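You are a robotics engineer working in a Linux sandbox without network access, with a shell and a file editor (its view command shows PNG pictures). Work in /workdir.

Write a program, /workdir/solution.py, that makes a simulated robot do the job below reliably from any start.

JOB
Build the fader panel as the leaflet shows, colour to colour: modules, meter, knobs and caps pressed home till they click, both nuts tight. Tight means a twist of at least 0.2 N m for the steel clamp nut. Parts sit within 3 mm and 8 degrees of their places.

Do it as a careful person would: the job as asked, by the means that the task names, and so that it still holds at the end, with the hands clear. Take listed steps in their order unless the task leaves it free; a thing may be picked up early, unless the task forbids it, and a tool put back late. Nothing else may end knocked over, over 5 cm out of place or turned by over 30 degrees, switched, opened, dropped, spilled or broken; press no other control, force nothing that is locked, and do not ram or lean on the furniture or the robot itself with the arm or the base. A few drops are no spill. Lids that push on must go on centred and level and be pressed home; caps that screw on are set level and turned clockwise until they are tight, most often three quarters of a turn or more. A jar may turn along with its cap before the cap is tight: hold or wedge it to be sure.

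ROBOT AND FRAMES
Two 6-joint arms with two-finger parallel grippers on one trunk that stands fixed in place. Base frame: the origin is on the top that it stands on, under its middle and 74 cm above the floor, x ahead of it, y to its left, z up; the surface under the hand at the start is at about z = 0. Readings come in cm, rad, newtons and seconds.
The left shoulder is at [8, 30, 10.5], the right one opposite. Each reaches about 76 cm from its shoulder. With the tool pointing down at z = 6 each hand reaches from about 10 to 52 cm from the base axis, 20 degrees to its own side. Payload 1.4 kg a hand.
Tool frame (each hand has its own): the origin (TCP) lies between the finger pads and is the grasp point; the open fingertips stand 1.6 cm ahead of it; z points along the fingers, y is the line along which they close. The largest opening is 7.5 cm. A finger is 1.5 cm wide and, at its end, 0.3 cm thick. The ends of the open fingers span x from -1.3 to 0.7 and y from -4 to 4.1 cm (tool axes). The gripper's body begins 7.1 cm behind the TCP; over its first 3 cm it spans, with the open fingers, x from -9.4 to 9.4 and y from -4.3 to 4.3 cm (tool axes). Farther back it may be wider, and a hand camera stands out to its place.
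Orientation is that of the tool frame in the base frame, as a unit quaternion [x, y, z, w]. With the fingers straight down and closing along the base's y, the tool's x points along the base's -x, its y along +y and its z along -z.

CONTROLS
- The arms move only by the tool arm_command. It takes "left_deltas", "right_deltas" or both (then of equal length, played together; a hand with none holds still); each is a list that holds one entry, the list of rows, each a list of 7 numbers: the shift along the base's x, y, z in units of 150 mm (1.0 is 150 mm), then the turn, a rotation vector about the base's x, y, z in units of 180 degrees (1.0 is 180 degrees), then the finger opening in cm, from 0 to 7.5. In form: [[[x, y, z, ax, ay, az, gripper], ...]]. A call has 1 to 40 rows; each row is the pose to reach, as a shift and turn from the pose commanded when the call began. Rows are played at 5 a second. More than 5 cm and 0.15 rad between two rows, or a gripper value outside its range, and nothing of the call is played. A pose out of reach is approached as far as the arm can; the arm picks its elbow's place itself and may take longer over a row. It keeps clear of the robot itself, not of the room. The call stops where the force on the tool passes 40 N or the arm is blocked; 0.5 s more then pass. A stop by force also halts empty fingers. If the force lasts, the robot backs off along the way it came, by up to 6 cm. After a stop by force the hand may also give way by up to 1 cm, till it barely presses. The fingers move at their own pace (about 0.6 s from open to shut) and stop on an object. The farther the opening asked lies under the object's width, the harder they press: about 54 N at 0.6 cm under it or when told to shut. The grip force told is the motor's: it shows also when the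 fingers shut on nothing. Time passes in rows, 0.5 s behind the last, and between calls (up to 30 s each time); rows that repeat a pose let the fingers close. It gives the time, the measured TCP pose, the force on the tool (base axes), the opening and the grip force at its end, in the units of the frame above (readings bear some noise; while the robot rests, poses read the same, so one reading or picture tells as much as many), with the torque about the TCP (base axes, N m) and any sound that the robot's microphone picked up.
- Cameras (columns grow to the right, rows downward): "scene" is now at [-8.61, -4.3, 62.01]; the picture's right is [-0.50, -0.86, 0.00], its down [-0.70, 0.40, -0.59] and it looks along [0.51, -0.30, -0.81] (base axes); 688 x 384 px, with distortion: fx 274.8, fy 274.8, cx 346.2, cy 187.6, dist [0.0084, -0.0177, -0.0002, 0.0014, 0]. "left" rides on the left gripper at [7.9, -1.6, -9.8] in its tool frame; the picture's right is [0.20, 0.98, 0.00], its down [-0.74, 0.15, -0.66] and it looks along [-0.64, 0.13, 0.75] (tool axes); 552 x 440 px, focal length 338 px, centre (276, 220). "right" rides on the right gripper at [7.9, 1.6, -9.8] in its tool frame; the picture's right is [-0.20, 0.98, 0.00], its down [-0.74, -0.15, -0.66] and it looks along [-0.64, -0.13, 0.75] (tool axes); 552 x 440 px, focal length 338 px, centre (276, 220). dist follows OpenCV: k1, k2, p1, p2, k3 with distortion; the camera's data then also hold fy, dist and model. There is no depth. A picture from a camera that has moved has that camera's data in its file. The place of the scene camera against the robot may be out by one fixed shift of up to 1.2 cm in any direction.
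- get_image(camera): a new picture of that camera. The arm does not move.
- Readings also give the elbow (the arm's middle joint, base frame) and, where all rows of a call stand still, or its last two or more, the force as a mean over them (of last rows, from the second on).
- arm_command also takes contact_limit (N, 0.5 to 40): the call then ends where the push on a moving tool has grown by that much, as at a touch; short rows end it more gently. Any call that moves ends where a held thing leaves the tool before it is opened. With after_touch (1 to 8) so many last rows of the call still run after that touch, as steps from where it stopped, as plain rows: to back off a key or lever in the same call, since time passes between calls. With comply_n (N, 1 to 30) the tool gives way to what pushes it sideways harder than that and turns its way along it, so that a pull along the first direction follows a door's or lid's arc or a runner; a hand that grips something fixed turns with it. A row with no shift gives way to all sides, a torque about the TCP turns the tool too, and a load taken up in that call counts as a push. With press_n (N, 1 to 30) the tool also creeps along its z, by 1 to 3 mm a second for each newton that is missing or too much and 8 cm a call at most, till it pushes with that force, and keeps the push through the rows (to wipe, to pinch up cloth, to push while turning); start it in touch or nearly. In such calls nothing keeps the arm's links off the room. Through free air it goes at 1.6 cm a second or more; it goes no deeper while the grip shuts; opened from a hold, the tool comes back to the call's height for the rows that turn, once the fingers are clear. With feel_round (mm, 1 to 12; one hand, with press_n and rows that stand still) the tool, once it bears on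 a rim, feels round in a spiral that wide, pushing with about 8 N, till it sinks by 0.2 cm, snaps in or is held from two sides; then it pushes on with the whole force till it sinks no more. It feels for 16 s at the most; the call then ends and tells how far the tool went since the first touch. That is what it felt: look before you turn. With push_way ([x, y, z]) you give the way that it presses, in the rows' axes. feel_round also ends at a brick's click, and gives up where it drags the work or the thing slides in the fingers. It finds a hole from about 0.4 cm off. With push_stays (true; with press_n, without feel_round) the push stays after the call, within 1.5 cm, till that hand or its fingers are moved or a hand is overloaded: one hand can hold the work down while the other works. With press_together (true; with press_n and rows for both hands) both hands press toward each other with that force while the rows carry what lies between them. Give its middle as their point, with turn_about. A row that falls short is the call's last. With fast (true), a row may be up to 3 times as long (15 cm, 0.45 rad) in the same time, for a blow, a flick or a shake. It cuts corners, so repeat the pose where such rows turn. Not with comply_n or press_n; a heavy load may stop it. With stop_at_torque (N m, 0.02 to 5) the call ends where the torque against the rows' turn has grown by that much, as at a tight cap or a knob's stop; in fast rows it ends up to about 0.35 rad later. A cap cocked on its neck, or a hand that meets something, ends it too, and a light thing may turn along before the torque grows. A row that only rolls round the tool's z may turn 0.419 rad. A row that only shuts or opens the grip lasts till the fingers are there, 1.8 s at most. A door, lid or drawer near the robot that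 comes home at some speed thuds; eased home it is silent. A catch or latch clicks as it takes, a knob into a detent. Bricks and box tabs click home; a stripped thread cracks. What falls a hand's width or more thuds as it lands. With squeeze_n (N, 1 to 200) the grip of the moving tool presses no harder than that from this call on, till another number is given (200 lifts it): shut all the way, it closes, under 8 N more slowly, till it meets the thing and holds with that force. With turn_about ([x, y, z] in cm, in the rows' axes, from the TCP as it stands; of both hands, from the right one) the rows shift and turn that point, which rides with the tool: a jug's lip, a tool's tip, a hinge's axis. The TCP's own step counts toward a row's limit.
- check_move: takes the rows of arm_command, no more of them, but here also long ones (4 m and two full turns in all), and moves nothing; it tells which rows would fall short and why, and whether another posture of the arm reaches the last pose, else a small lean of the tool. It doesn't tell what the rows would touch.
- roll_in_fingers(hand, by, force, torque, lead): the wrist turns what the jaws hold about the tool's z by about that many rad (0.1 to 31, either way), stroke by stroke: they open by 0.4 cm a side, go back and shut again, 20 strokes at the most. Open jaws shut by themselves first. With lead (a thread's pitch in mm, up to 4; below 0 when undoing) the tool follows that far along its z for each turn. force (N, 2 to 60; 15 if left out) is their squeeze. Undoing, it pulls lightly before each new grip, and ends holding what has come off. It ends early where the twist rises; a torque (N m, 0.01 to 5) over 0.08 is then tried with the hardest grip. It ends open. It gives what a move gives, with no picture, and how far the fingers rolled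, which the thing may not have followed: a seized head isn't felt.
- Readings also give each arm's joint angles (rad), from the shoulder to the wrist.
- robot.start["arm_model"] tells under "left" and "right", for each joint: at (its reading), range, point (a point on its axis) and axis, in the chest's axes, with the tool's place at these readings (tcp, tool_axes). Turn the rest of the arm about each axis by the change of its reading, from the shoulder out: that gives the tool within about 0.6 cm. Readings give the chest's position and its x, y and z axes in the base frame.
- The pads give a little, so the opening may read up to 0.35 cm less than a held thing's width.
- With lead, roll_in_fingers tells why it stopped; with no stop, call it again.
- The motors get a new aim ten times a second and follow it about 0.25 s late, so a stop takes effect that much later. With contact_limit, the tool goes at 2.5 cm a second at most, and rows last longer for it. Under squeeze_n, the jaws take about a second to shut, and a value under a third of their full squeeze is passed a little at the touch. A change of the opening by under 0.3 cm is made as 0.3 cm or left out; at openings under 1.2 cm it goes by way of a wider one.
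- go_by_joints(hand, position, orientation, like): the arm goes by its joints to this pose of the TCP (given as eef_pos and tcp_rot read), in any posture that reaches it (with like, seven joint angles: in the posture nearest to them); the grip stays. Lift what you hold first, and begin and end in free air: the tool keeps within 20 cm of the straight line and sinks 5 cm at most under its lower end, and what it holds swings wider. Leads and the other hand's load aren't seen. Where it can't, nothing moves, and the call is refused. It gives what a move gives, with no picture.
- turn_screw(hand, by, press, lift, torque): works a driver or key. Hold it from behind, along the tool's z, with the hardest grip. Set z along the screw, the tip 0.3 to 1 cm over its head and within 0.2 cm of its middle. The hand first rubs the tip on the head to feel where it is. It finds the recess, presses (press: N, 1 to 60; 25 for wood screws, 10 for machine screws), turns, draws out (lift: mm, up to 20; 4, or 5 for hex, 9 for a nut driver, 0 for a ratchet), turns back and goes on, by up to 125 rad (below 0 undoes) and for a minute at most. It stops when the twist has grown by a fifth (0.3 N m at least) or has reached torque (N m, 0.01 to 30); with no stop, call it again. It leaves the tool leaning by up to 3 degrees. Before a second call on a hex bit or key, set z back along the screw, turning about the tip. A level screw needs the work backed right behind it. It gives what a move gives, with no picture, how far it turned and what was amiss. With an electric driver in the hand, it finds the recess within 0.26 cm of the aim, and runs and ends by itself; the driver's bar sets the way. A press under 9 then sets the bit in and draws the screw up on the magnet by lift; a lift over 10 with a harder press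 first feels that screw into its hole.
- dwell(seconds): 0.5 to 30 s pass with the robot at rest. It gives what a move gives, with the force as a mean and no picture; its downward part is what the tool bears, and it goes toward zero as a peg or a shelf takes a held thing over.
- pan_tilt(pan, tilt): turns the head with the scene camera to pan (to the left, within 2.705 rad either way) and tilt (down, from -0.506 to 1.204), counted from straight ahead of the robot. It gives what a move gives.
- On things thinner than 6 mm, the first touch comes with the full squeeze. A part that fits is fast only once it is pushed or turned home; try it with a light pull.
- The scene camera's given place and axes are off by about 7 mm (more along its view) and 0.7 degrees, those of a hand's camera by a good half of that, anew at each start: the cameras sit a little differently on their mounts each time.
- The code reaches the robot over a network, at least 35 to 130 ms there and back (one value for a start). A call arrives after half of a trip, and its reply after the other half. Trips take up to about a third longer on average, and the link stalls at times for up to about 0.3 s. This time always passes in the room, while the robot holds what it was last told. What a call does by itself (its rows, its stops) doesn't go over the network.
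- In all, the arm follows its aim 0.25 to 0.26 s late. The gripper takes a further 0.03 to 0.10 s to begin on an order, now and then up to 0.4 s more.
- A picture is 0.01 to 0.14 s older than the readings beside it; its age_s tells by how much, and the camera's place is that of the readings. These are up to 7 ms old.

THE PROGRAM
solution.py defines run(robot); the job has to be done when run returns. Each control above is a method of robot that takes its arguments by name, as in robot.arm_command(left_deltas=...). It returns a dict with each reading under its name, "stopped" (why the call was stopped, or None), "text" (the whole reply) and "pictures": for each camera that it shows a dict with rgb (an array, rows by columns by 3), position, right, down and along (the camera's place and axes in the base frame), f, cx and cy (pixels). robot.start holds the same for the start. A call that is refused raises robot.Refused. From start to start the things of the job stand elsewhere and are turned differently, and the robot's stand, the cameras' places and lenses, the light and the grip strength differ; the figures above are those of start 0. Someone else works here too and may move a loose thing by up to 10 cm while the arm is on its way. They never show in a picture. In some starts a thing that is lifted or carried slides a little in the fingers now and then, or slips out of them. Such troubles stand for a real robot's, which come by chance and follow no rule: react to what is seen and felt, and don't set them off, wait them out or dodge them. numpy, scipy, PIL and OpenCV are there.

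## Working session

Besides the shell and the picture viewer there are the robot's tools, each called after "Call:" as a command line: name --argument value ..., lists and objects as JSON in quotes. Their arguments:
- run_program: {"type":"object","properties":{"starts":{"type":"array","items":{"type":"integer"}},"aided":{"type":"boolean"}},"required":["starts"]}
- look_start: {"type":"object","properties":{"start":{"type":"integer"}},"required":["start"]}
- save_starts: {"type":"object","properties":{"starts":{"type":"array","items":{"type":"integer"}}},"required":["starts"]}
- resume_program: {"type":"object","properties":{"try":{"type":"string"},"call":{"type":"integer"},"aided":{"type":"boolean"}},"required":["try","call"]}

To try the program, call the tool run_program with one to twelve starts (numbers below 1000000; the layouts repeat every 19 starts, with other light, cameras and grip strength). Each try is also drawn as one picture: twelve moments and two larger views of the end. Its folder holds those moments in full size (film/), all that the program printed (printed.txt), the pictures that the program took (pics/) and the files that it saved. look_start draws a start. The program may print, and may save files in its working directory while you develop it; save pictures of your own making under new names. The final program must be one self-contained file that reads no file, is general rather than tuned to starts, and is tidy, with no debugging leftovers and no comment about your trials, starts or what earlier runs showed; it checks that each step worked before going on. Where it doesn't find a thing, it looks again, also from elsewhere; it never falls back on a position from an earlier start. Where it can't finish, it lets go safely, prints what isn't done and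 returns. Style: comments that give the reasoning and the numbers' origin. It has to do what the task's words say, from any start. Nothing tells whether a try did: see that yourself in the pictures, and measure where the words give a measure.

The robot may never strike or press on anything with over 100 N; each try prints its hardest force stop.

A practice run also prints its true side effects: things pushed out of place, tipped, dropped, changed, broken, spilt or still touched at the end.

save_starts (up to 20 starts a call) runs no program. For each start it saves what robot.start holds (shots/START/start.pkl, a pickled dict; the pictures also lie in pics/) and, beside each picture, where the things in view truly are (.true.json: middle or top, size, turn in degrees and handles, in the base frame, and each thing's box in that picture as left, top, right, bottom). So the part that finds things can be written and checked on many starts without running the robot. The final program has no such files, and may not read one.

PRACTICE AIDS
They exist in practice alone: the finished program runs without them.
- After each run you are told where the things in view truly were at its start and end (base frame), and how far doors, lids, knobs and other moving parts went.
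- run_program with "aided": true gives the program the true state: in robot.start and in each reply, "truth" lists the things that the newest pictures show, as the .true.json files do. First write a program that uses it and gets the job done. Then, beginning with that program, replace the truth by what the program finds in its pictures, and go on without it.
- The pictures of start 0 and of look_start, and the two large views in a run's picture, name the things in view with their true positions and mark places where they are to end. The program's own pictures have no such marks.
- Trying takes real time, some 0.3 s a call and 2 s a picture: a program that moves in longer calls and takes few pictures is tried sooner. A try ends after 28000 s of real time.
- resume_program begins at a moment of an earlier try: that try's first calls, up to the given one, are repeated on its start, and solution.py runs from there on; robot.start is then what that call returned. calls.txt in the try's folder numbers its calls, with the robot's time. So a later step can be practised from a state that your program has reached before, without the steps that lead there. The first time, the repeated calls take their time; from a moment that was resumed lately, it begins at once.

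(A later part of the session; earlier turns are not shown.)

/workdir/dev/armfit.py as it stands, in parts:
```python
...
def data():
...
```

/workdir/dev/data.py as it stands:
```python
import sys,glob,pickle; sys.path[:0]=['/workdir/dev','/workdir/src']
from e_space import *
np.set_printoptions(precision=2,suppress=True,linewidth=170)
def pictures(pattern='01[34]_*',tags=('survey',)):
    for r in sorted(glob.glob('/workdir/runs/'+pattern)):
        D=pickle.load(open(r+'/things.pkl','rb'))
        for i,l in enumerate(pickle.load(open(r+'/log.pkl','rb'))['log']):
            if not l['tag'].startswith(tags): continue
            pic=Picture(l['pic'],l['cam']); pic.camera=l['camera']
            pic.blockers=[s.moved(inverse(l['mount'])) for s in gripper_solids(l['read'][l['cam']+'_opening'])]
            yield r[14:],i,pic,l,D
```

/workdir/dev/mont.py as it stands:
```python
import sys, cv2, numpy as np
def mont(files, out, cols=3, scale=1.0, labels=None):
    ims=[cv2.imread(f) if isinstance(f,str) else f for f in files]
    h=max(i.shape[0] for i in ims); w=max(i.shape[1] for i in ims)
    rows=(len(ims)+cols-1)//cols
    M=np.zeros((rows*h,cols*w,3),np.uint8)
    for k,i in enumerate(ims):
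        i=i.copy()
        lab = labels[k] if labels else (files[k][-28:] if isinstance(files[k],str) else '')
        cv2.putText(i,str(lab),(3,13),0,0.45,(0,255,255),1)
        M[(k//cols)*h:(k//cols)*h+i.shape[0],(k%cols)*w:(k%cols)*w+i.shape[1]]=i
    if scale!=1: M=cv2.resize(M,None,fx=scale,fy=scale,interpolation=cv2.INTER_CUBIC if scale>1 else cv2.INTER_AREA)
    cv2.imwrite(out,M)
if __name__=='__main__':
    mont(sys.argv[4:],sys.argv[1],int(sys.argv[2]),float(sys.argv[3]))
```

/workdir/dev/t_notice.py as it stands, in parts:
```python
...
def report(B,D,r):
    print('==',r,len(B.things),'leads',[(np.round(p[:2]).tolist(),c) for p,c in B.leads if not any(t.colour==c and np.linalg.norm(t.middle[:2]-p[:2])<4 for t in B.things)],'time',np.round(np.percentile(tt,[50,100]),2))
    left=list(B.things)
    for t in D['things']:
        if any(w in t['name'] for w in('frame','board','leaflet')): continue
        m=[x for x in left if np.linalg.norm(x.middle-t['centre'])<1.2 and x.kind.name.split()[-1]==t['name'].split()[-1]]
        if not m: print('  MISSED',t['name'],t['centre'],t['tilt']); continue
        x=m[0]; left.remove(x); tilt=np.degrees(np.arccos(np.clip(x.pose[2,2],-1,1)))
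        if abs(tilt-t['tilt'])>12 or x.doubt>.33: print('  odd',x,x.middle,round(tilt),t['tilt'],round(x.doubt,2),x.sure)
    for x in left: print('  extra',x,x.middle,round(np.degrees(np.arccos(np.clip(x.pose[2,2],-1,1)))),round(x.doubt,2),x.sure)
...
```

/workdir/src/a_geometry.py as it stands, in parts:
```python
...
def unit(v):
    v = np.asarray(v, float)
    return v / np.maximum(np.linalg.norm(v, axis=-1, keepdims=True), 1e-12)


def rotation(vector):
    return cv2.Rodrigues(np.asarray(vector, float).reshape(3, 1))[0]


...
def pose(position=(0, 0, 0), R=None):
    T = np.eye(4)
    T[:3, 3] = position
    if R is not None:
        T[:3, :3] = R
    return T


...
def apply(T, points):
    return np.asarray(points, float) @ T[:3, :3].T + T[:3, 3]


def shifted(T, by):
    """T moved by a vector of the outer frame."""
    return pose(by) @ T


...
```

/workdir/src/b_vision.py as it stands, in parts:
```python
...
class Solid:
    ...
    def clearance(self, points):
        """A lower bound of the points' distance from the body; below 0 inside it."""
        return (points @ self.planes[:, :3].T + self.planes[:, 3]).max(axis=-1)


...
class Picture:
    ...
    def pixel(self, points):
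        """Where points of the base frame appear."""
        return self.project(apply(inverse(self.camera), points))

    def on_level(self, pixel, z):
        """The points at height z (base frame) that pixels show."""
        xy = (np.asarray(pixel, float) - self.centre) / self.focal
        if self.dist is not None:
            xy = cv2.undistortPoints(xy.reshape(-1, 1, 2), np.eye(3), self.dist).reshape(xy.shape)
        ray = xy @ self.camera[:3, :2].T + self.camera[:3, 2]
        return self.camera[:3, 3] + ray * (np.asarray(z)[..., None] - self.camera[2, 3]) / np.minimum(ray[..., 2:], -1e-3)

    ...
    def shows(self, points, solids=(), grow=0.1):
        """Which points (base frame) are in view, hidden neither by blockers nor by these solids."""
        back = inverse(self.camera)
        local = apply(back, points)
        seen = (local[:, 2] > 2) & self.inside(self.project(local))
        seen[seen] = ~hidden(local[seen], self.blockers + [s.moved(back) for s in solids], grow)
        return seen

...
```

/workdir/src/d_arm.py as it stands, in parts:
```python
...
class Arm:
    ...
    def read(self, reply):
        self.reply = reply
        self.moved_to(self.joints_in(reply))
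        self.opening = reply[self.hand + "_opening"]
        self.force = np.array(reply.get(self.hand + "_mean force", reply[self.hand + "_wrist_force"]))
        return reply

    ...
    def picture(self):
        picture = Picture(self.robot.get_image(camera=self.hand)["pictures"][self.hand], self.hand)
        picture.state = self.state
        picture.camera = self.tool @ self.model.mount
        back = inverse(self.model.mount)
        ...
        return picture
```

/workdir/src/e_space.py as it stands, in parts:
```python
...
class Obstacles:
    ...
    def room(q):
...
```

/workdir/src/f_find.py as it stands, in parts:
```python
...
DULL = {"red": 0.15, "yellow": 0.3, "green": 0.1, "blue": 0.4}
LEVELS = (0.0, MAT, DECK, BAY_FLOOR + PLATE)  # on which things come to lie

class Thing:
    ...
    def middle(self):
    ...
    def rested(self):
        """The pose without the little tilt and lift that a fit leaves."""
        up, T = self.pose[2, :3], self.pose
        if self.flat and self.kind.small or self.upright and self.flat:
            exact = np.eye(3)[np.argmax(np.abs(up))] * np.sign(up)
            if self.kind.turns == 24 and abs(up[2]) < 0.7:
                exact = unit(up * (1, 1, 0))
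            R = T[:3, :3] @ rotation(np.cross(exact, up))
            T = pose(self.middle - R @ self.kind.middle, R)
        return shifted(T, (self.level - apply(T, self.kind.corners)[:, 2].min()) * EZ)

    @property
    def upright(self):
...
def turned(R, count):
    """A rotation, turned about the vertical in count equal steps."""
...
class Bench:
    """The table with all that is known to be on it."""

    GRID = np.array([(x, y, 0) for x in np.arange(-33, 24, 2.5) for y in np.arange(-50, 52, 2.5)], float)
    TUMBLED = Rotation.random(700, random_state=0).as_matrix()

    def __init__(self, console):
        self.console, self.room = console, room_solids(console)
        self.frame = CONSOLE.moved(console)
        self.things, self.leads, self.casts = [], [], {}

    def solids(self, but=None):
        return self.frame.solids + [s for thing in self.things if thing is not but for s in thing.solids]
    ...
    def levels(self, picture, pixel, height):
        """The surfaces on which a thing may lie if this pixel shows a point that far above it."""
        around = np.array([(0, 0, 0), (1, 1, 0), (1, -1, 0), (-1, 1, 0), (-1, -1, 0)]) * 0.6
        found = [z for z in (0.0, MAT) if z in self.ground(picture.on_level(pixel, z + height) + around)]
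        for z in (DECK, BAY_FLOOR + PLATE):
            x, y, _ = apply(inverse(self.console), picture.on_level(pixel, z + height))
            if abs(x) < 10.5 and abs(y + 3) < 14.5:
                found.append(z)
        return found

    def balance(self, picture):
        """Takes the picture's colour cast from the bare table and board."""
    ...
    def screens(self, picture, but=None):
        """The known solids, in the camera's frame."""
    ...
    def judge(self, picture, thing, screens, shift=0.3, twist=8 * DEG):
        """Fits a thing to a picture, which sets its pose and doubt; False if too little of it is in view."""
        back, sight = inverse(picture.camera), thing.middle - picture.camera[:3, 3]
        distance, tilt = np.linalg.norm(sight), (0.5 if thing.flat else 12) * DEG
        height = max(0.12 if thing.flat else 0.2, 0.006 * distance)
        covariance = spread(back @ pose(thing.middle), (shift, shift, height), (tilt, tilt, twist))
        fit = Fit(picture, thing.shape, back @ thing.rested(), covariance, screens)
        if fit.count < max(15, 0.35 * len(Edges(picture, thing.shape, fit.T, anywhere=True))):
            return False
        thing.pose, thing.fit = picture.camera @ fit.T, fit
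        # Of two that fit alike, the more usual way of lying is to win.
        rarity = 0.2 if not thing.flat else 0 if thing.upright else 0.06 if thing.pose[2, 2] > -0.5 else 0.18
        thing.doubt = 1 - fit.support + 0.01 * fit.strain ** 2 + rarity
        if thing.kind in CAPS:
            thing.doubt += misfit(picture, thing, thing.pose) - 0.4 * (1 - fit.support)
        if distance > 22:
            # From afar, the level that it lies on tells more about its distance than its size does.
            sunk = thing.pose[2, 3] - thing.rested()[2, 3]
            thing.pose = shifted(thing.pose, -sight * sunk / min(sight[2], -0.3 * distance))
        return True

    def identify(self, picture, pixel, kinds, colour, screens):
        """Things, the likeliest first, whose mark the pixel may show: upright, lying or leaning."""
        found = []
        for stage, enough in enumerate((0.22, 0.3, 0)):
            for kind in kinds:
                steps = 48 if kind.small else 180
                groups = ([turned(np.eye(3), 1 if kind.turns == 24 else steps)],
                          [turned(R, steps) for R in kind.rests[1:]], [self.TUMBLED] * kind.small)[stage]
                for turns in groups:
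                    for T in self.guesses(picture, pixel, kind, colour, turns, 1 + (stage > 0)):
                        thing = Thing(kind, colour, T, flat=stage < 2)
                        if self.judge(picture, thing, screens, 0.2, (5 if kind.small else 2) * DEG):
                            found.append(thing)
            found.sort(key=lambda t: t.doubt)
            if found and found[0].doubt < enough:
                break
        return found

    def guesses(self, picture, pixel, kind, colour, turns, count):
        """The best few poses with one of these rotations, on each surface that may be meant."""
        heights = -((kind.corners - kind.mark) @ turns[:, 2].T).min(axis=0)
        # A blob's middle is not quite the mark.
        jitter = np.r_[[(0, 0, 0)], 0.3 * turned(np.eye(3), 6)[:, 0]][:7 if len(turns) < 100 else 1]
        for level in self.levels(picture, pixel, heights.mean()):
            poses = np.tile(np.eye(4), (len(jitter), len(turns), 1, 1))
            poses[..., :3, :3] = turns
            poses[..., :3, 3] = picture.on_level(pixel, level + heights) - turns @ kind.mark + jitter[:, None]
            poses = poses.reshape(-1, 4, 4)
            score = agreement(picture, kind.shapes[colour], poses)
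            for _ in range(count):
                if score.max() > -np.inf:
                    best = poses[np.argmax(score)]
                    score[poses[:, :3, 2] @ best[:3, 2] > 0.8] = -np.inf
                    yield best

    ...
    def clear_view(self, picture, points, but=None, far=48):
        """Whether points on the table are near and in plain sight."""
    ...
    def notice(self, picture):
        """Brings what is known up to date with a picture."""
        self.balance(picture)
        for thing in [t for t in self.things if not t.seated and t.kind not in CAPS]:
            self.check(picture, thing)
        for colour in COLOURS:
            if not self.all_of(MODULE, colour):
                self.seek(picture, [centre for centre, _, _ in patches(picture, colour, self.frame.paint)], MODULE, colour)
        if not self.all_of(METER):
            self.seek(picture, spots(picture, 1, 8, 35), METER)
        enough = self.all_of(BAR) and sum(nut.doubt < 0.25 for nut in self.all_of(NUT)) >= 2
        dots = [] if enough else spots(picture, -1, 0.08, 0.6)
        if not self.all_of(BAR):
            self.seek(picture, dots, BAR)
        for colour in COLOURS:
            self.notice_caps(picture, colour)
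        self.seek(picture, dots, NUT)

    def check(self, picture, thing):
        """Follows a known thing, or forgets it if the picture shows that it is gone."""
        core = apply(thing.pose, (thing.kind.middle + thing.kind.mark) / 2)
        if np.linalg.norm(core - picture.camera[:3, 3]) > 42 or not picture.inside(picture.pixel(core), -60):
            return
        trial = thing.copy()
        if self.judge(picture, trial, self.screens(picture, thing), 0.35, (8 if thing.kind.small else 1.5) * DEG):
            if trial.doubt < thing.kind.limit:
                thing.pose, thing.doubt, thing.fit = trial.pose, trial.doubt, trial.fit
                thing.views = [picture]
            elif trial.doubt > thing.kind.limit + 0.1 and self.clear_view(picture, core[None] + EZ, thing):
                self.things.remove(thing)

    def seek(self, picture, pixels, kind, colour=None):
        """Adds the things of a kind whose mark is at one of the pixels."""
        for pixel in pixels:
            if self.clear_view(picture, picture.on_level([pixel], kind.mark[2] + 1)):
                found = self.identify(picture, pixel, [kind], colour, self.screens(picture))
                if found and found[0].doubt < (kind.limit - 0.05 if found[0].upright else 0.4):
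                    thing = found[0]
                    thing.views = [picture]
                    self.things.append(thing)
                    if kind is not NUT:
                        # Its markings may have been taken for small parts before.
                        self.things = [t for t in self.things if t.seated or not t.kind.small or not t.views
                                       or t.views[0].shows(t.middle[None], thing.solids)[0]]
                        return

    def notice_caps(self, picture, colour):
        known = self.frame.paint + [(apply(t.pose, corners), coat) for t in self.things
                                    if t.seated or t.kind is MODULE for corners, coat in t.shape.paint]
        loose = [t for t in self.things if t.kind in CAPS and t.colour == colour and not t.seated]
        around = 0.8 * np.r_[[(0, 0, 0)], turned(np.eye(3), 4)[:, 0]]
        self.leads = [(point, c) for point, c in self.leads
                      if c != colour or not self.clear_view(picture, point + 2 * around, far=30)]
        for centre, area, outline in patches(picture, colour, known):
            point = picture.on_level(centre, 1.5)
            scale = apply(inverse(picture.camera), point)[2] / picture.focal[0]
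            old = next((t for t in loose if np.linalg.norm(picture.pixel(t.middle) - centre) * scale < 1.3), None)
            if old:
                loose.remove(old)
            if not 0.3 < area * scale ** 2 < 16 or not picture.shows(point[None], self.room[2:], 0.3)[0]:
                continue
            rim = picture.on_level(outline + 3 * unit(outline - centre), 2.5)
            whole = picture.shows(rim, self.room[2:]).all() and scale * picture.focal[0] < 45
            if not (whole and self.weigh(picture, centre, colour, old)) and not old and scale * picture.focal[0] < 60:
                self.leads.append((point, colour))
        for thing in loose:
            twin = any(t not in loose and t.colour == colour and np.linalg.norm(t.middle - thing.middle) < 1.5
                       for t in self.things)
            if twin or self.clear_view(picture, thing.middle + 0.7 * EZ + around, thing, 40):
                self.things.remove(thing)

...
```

```bash
cd /workdir && python3 - <<'E'
s=open('src/f_find.py').read()
s=s.replace('''        up, T = self.pose[2, :3], self.pose
        if self.flat and self.kind.small or self.upright and self.flat:
            exact = np.eye(3)[np.argmax(np.abs(up))] * np.sign(up)
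            if self.kind.turns == 24 and abs(up[2]) < 0.7:
                exact = unit(up * (1, 1, 0))
            R = T[:3, :3] @ rotation(np.cross(exact, up))
            T = pose(self.middle - R @ self.kind.middle, R)
        return shifted(T, (self.level - apply(T, self.kind.corners)[:, 2].min()) * EZ)
''','''        up, T = self.pose[2, :3], self.pose
        if self.flat and (self.kind.small or self.upright):
            exact = np.eye(3)[np.argmax(np.abs(up))] * np.sign(up)
            if self.kind.turns == 24 and abs(up[2]) < 0.7:
                exact = unit(up * (1, 1, 0))
            R = T[:3, :3] @ rotation(np.cross(exact, up))
            T = pose(self.middle - R @ self.kind.middle, R)
        lift = apply(T, self.kind.corners)[:, 2].min() - self.level
        return shifted(T, -lift * EZ) if self.kind.small or abs(lift) < 0.35 else T
''')
s=s.replace("LEVELS = (0.0, MAT, DECK, BAY_FLOOR + PLATE)  # on which things come to lie","BLOCKS = 1.8  # the bar is laid out on two little blocks\nLEVELS = (0.0, MAT, BLOCKS, DECK, BAY_FLOOR + PLATE)  # on which things come to lie")
s=s.replace("        for level in self.levels(picture, pixel, heights.mean()):","        for level in [BLOCKS] * (kind is BAR) + self.levels(picture, pixel, heights.mean()):")
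s=s.replace('''            thing.pose = shifted(thing.pose, -sight * sunk / min(sight[2], -0.3 * distance))
''','''            thing.pose = shifted(thing.pose, -sight * sunk / min(sight[2], -0.3 * distance))
        if thing.kind.small and thing.level <= MAT:
            thing.doubt += min(0.3, 0.5 * self.absurdity(thing))
''')
s=s.replace('''    def identify(self''','''    def absurdity(self, thing):
        """By how much (cm), beyond the usual error, a small part is in the board or lacks its support."""
        board = self.room[1]
        if thing.level == MAT:
            beyond = board.clearance(thing.middle * (1, 1, 0))
            return max(0.0, beyond - 0.2) + 0.3 * (not thing.flat)
        gap_ = board.clearance(apply(thing.pose, thing.shape.point)).min()
        return max(0.0, -gap_ - 0.2) + max(0.0, gap_ - 0.4) * (not thing.flat)

    def identify(self''')
s=s.replace('''        self.seek(picture, dots, NUT)
''','''        self.seek(picture, dots, NUT)
        # Two things can't be in one place. A cap's colour is better proof than a nut's edges.
        kept = []
        for thing in sorted(self.things, key=lambda t: (t.kind.small, t.kind is NUT, picture not in t.views, t.doubt)):
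            if thing.seated or not any(np.linalg.norm(thing.middle - t.middle) < (1.9 if thing.kind is NUT else 1.15)
                                       or min(s.clearance(thing.middle) for s in t.solids) < 0 for t in kept):
                kept.append(thing)
        self.things = kept
''')
s=s.replace('''            twin = any(t not in loose and t.colour == colour and np.linalg.norm(t.middle - thing.middle) < 1.5
                       for t in self.things)
            if twin or self''','''            if self''')
a=s.index("        for pixel in pixels:\n            if self.clear_view(picture, picture.on_level([pixel]"); b=s.index("    def notice_caps")
s=s[:a]+'''        for pixel in pixels:
            point = picture.on_level(pixel, kind.mark[2])
            if not self.clear_view(picture, point[None] + 0.3 * EZ):
                continue
            found = self.identify(picture, pixel, [kind], colour, self.screens(picture))
            if not found or found[0].doubt > kind.limit + 0.1:
                continue
            thing = found[0]
            near = np.linalg.norm(point - picture.camera[:3, 3]) < 25
            if thing.doubt > (kind.limit - 0.07 if near else 0.33):
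                self.leads += [(thing.middle, colour or kind)] * (not near)
                continue
            thing.views = [picture]
            self.things.append(thing)
            if kind is not NUT:
                # Its markings may have been taken for small parts before.
                self.things = [t for t in self.things if t.seated or not t.kind.small or not t.views
                               or t.views[0].shows(t.middle[None], thing.solids)[0]]
                return

'''+s[b:]
s=s.replace('''        self.leads = [(point, c) for point, c in self.leads
                      if c != colour or not self.clear_view(picture, point + 2 * around, far=30)]
''','')
s=s.replace('''        around = 0.8 * np.r_[[(0, 0, 0)], turned(np.eye(3), 4)[:, 0]]
''','')
s=s.replace("thing.middle + 0.7 * EZ + around","thing.middle + 0.7 * EZ + 0.8 * self.AROUND")
s=s.replace('''        around = np.array([(0, 0, 0), (1, 1, 0), (1, -1, 0), (-1, 1, 0), (-1, -1, 0)]) * 0.6
''','').replace("z + height) + around)]","z + height) + 0.8 * self.AROUND)]")
s=s.replace("    TUMBLED =","    AROUND = np.array([(0, 0, 0), EX, EY, -EX, -EY])\n    TUMBLED =")
s=s.replace('''        self.balance(picture)
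        for thing in [''','''        self.balance(picture)
        self.leads = [lead for lead in self.leads if not self.clear_view(picture, lead[0] + 1.5 * self.AROUND, far=25)]
        for thing in [''')
s=s.replace("            elif trial.doubt > thing.kind.limit + 0.1 and","            elif (thing.kind.small or trial.doubt > thing.kind.limit + 0.1) and")
s=s.replace("            if trial.doubt < thing.kind.limit:\n","            if trial.doubt < 0.4:\n")
open('src/f_find.py','w').write(s)
E
sed -i "s/(np.round(p\[:2\]).tolist(),c)/(np.round(p[:2]).tolist(),getattr(c,'name',c))/" dev/t_notice.py; cd dev && python3 t_notice.py
```

```text
== 013_start11 20 leads [([53.0, 15.0], 'clamp bar'), ([46.0, 47.0], 'nut'), ([26.0, -21.0], 'red'), ([24.0, -19.0], 'nut'), ([50.0, -32.0], 'yellow'), ([45.0, -3.0], 'nut')] time [0.43 1.13]
  MISSED yellow fader cap [49.5, -31.0, 1.7] 0
  extra meter [ 45.27 -10.78   2.74] 0 0.24 True
  extra green knob [52.06 30.    0.79] 90 0.34 False
  extra nut [44.28 30.62  1.62] 0 0.11 True
  extra nut [ 47.99 -18.6    1.62] 0 0.2 True
== 013_start3 20 leads [([28.0, -11.0], 'nut'), ([47.0, -33.0], 'nut'), ([45.0, -33.0], 'nut')] time [0.44 1.1 ]
  odd yellow keycap [ 51.17 -62.98   1.32] 53 54 0.4 False
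  extra meter [ 45.67 -40.49   2.74] 0 0.25 True
  extra nut [43.62 19.99  0.62] 0 0.12 True
  extra nut [ 45.96 -62.15   1.62] 0 0.19 True
== 014_start0 19 leads [([45.0, 19.0], 'nut'), ([49.0, 24.0], 'nut'), ([44.0, 25.0], 'nut'), ([47.0, -4.0], 'nut'), ([49.0, 25.0], 'nut'), ([58.0, 21.0], 'clamp bar'), ([49.0, 25.0], 'nut'), ([45.0, 25.0], 'nut'), ([17.0, -54.0], 'nut'), ([44.0, -55.0], 'nut'), ([45.0, -23.0], 'nut'), ([17.0, -112.0], 'yellow'), ([11.0, -93.0], 'yellow'), ([30.0, -56.0], 'nut'), ([16.0, -43.0], 'nut')] time [0.28 1.18]
  MISSED steel clamp nut [49.2, 24.5, 0.9] 23
  extra nut [ 42.15 -38.52   1.62] 1 0.13 True
== 014_start1 20 leads [([17.0, -24.0], 'nut'), ([35.0, 25.0], 'nut'), ([46.0, -3.0], 'nut'), ([34.0, 30.0], 'nut'), ([33.0, -47.0], 'yellow'), ([36.0, -17.0], 'nut'), ([15.0, -52.0], 'nut')] time [0.28 1.17]
  extra nut [ 30.01 -50.22   1.62] 0 0.26 True
  extra nut [34.87 31.    0.62] 0 0.17 True
== 014_start2 20 leads [([13.0, -35.0], 'nut'), ([14.0, -36.0], 'nut'), ([24.0, -45.0], 'yellow'), ([48.0, -31.0], 'nut'), ([48.0, -30.0], 'nut')] time [0.61 1.16]
  odd blue fader cap [ 40.83 -46.32   1.63] 0 0 0.33 False
  extra nut [31.56 28.56  0.62] 0 0.15 True
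  extra nut [ 50.54 -47.48   1.62] 0 0.16 True
== 014_start4 20 leads [([46.0, 3.0], 'blue'), ([40.0, 5.0], 'blue'), ([40.0, 7.0], 'blue'), ([43.0, -16.0], 'nut'), ([46.0, 2.0], 'nut'), ([29.0, -28.0], 'blue'), ([36.0, -12.0], 'nut'), ([30.0, 38.0], 'nut'), ([30.0, -28.0], 'blue')] time [0.61 3.07]
  odd clamp bar [46.59 -8.73  2.32] 0 0 0.35 True
  MISSED blue square keycap [24.6, 35.0, 0.6] 0
  extra meter [ 45.77 -25.79   2.74] 0 0.29 True
  extra blue keycap [29.86 38.66  0.52] 0 0.06 True
  extra nut [45.78 11.96  1.62] 0 0.17 True
  extra nut [ 49.75 -46.13   1.62] 0 0.29 True
== 014_start5 20 leads [([45.0, 0.0], 'nut'), ([14.0, -23.0], 'nut'), ([11.0, -36.0], 'nut'), ([45.0, -0.0], 'nut'), ([46.0, -12.0], 'nut'), ([51.0, -45.0], 'nut'), ([52.0, -45.0], 'nut'), ([41.0, -48.0], 'nut')] time [0.37 1.74]
  extra meter [ 45.53 -20.54   2.74] 0 0.18 True
  extra green keycap [7.52 8.45 0.52] 0 0.08 True
  extra nut [44.53 12.58  1.62] 0 0.04 True
  extra nut [ 50.27 -39.92   1.62] 0 0.22 True
== 014_start6 20 leads [([49.0, 22.0], 'nut'), ([17.0, -51.0], 'nut')] time [0.49 1.49]
  odd yellow module [ 29.51 -44.56   3.05] 0 0 0.34 True
```

```bash
cd /workdir
cat > /tmp/p.py <<'E'
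import sys; sys.path[:0]=['/workdir/dev']
from data import *
from mont import mont
out=[]
for r,i,pic,l,D in pictures(tags=('survey','close','cal0')):
    for name,c in (('mast',(0,0,1)),('footL',(6,30,1)),('footR',(6,-30,1))):
        c=np.array(c,float); P=c+np.array([(0,0,0),(5,0,0),(0,5,0),(0,-5,0)])
        if pic.shows(P).sum()>=3 and pic.shows(P)[0]:
            im=cv2.resize(((pic.soft[...,::-1]/pic.soft.max())**.7*255).astype(np.uint8),None,fx=2,fy=2,interpolation=cv2.INTER_CUBIC)
            a=np.linspace(0,2*np.pi,40)
            rings=((5.0,0),(5.0,1.5),(3.0,6),(3.0,12)) if name=='mast' else ((3.4,.5),(3.4,6))
            for rad,z in rings:
                for p in pic.pixel(np.c_[c[0]+rad*np.cos(a),c[1]+rad*np.sin(a),0*a+z]): cv2.circle(im,tuple((p*2+.5).astype(int)),1,(0,255,0),-1)
            if name!='mast':
                for x in (2.5,9.8):
                    for y in (-10.2,10.2): cv2.circle(im,tuple((pic.pixel(np.array([x,c[1]+y,.3]))*2).astype(int)),3,(0,0,255),-1)
            d=np.linalg.norm(c-pic.camera[:3,3]); u,v=(pic.pixel(c+(0,0,2))*2).astype(int); h=int(338/d*2*11)
            im=cv2.copyMakeBorder(im,h,h,h,h,0)[v:v+2*h,u:u+2*h]
            if im.size: out.append((name[:4],d,cv2.resize(cv2.rotate(im,cv2.ROTATE_180),(380,380),interpolation=cv2.INTER_AREA),f'{r}:{i} {name} {d:.0f}'))
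o=sorted([x for x in out if x[0]=='mast'],key=lambda x:x[1])[:8]+sorted([x for x in out if x[0]=='foot'],key=lambda x:x[1])[:4]
mont([x[2] for x in o],'view/a.png',4,1,[x[3] for x in o])
E
python3 /tmp/p.py
```

```text
(no output)
```

View /workdir/view/a.png

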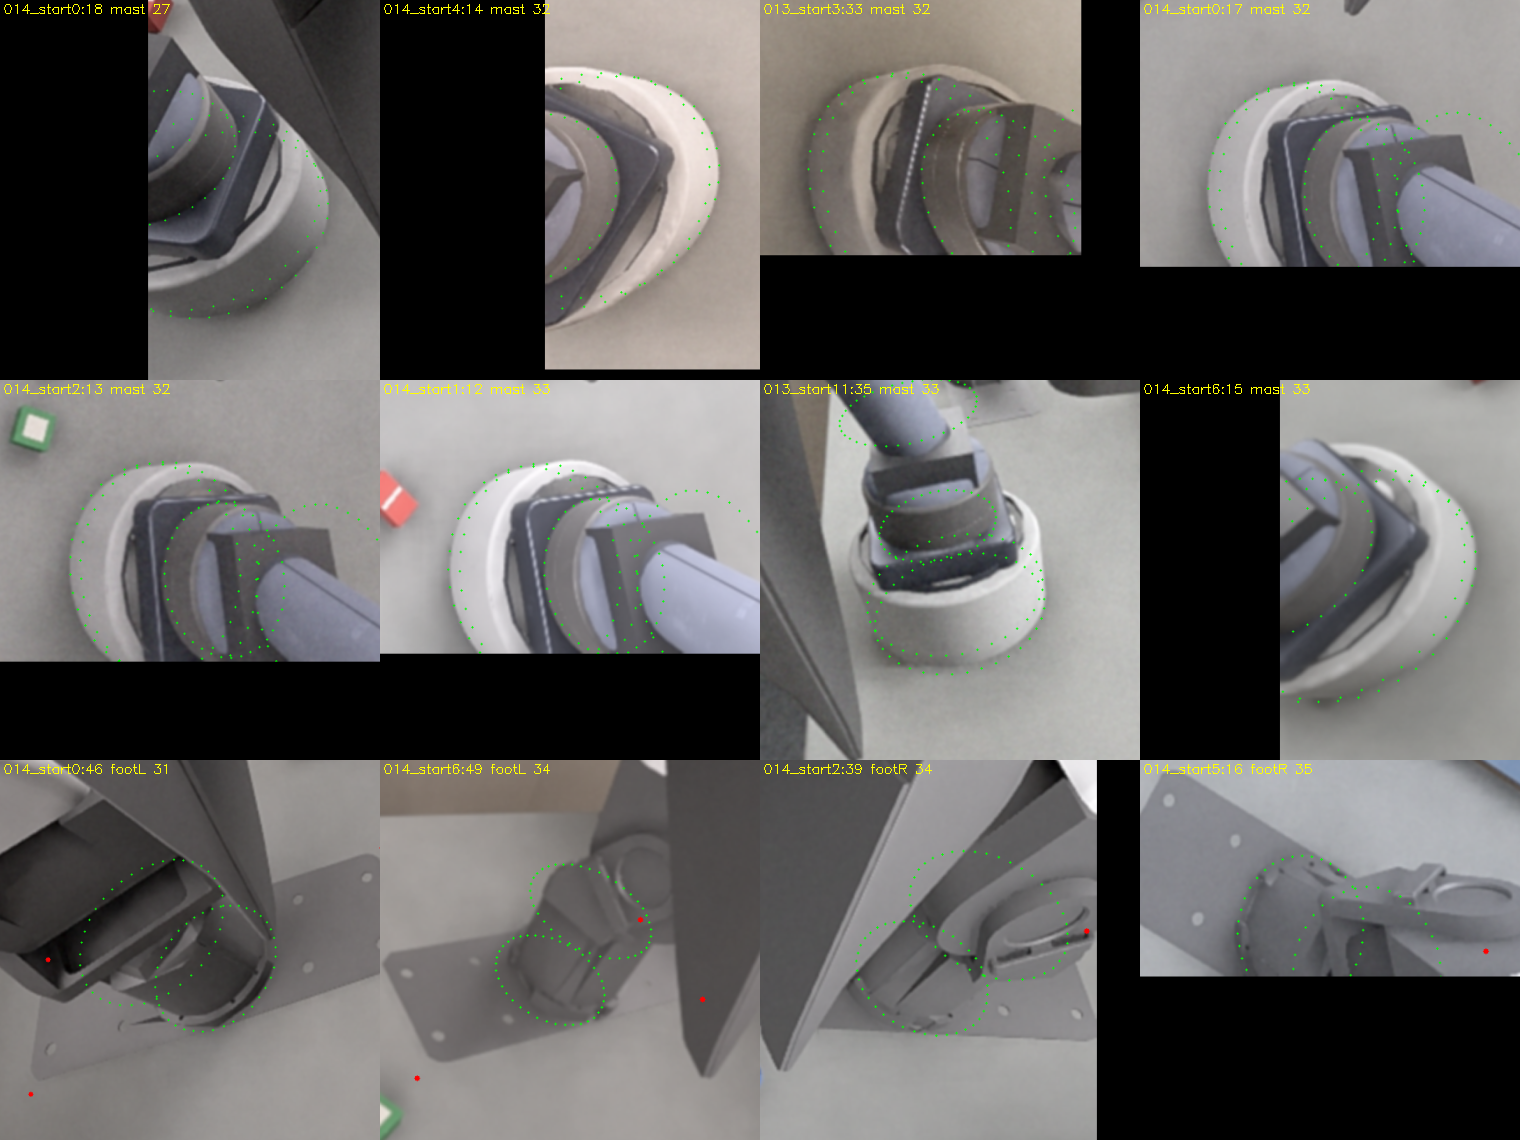

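```bash
cd /workdir; wc -l src/*.py dev/*.py
```

```text
left arm: J1,J6 sign -1 (heading=-q1); right arm +1: use chain.sign
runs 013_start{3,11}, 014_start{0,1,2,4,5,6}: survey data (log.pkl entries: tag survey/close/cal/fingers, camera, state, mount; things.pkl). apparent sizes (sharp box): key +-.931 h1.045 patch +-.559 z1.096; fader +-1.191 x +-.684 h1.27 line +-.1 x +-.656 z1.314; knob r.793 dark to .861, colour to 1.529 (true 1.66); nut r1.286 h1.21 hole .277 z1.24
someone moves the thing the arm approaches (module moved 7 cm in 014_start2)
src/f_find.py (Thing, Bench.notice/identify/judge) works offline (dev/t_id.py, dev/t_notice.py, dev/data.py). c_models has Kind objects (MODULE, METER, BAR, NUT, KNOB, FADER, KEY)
   106 src/a_geometry.py
   379 src/b_vision.py
   179 src/c_models.py
   326 src/d_arm.py
   132 src/e_space.py
   397 src/f_find.py
    28 dev/armfit.py
    27 dev/armfit2.py
    43 dev/ba0.py
    45 dev/ba_c.py
    32 dev/ba_f.py
    57 dev/ba_m.py
    32 dev/ba_p.py
    30 dev/ba_s.py
    42 dev/base.py
    16 dev/crops.py
    11 dev/data.py
    82 dev/exp.py
    11 dev/fkres.py
    30 dev/kin.py
    66 dev/kin2.py
    18 dev/m1.py
    15 dev/mont.py
    13 dev/show.py
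    10 dev/step.py
    19 dev/step2.py
    82 dev/survey_exp.py
    32 dev/t_id.py
    19 dev/t_notice.py
    52 dev/tools.py
    18 dev/top.py
    18 dev/tri.py
    25 dev/tri2.py
    13 dev/zoom.py
    14 dev/zoomt.py
  2419 total
```

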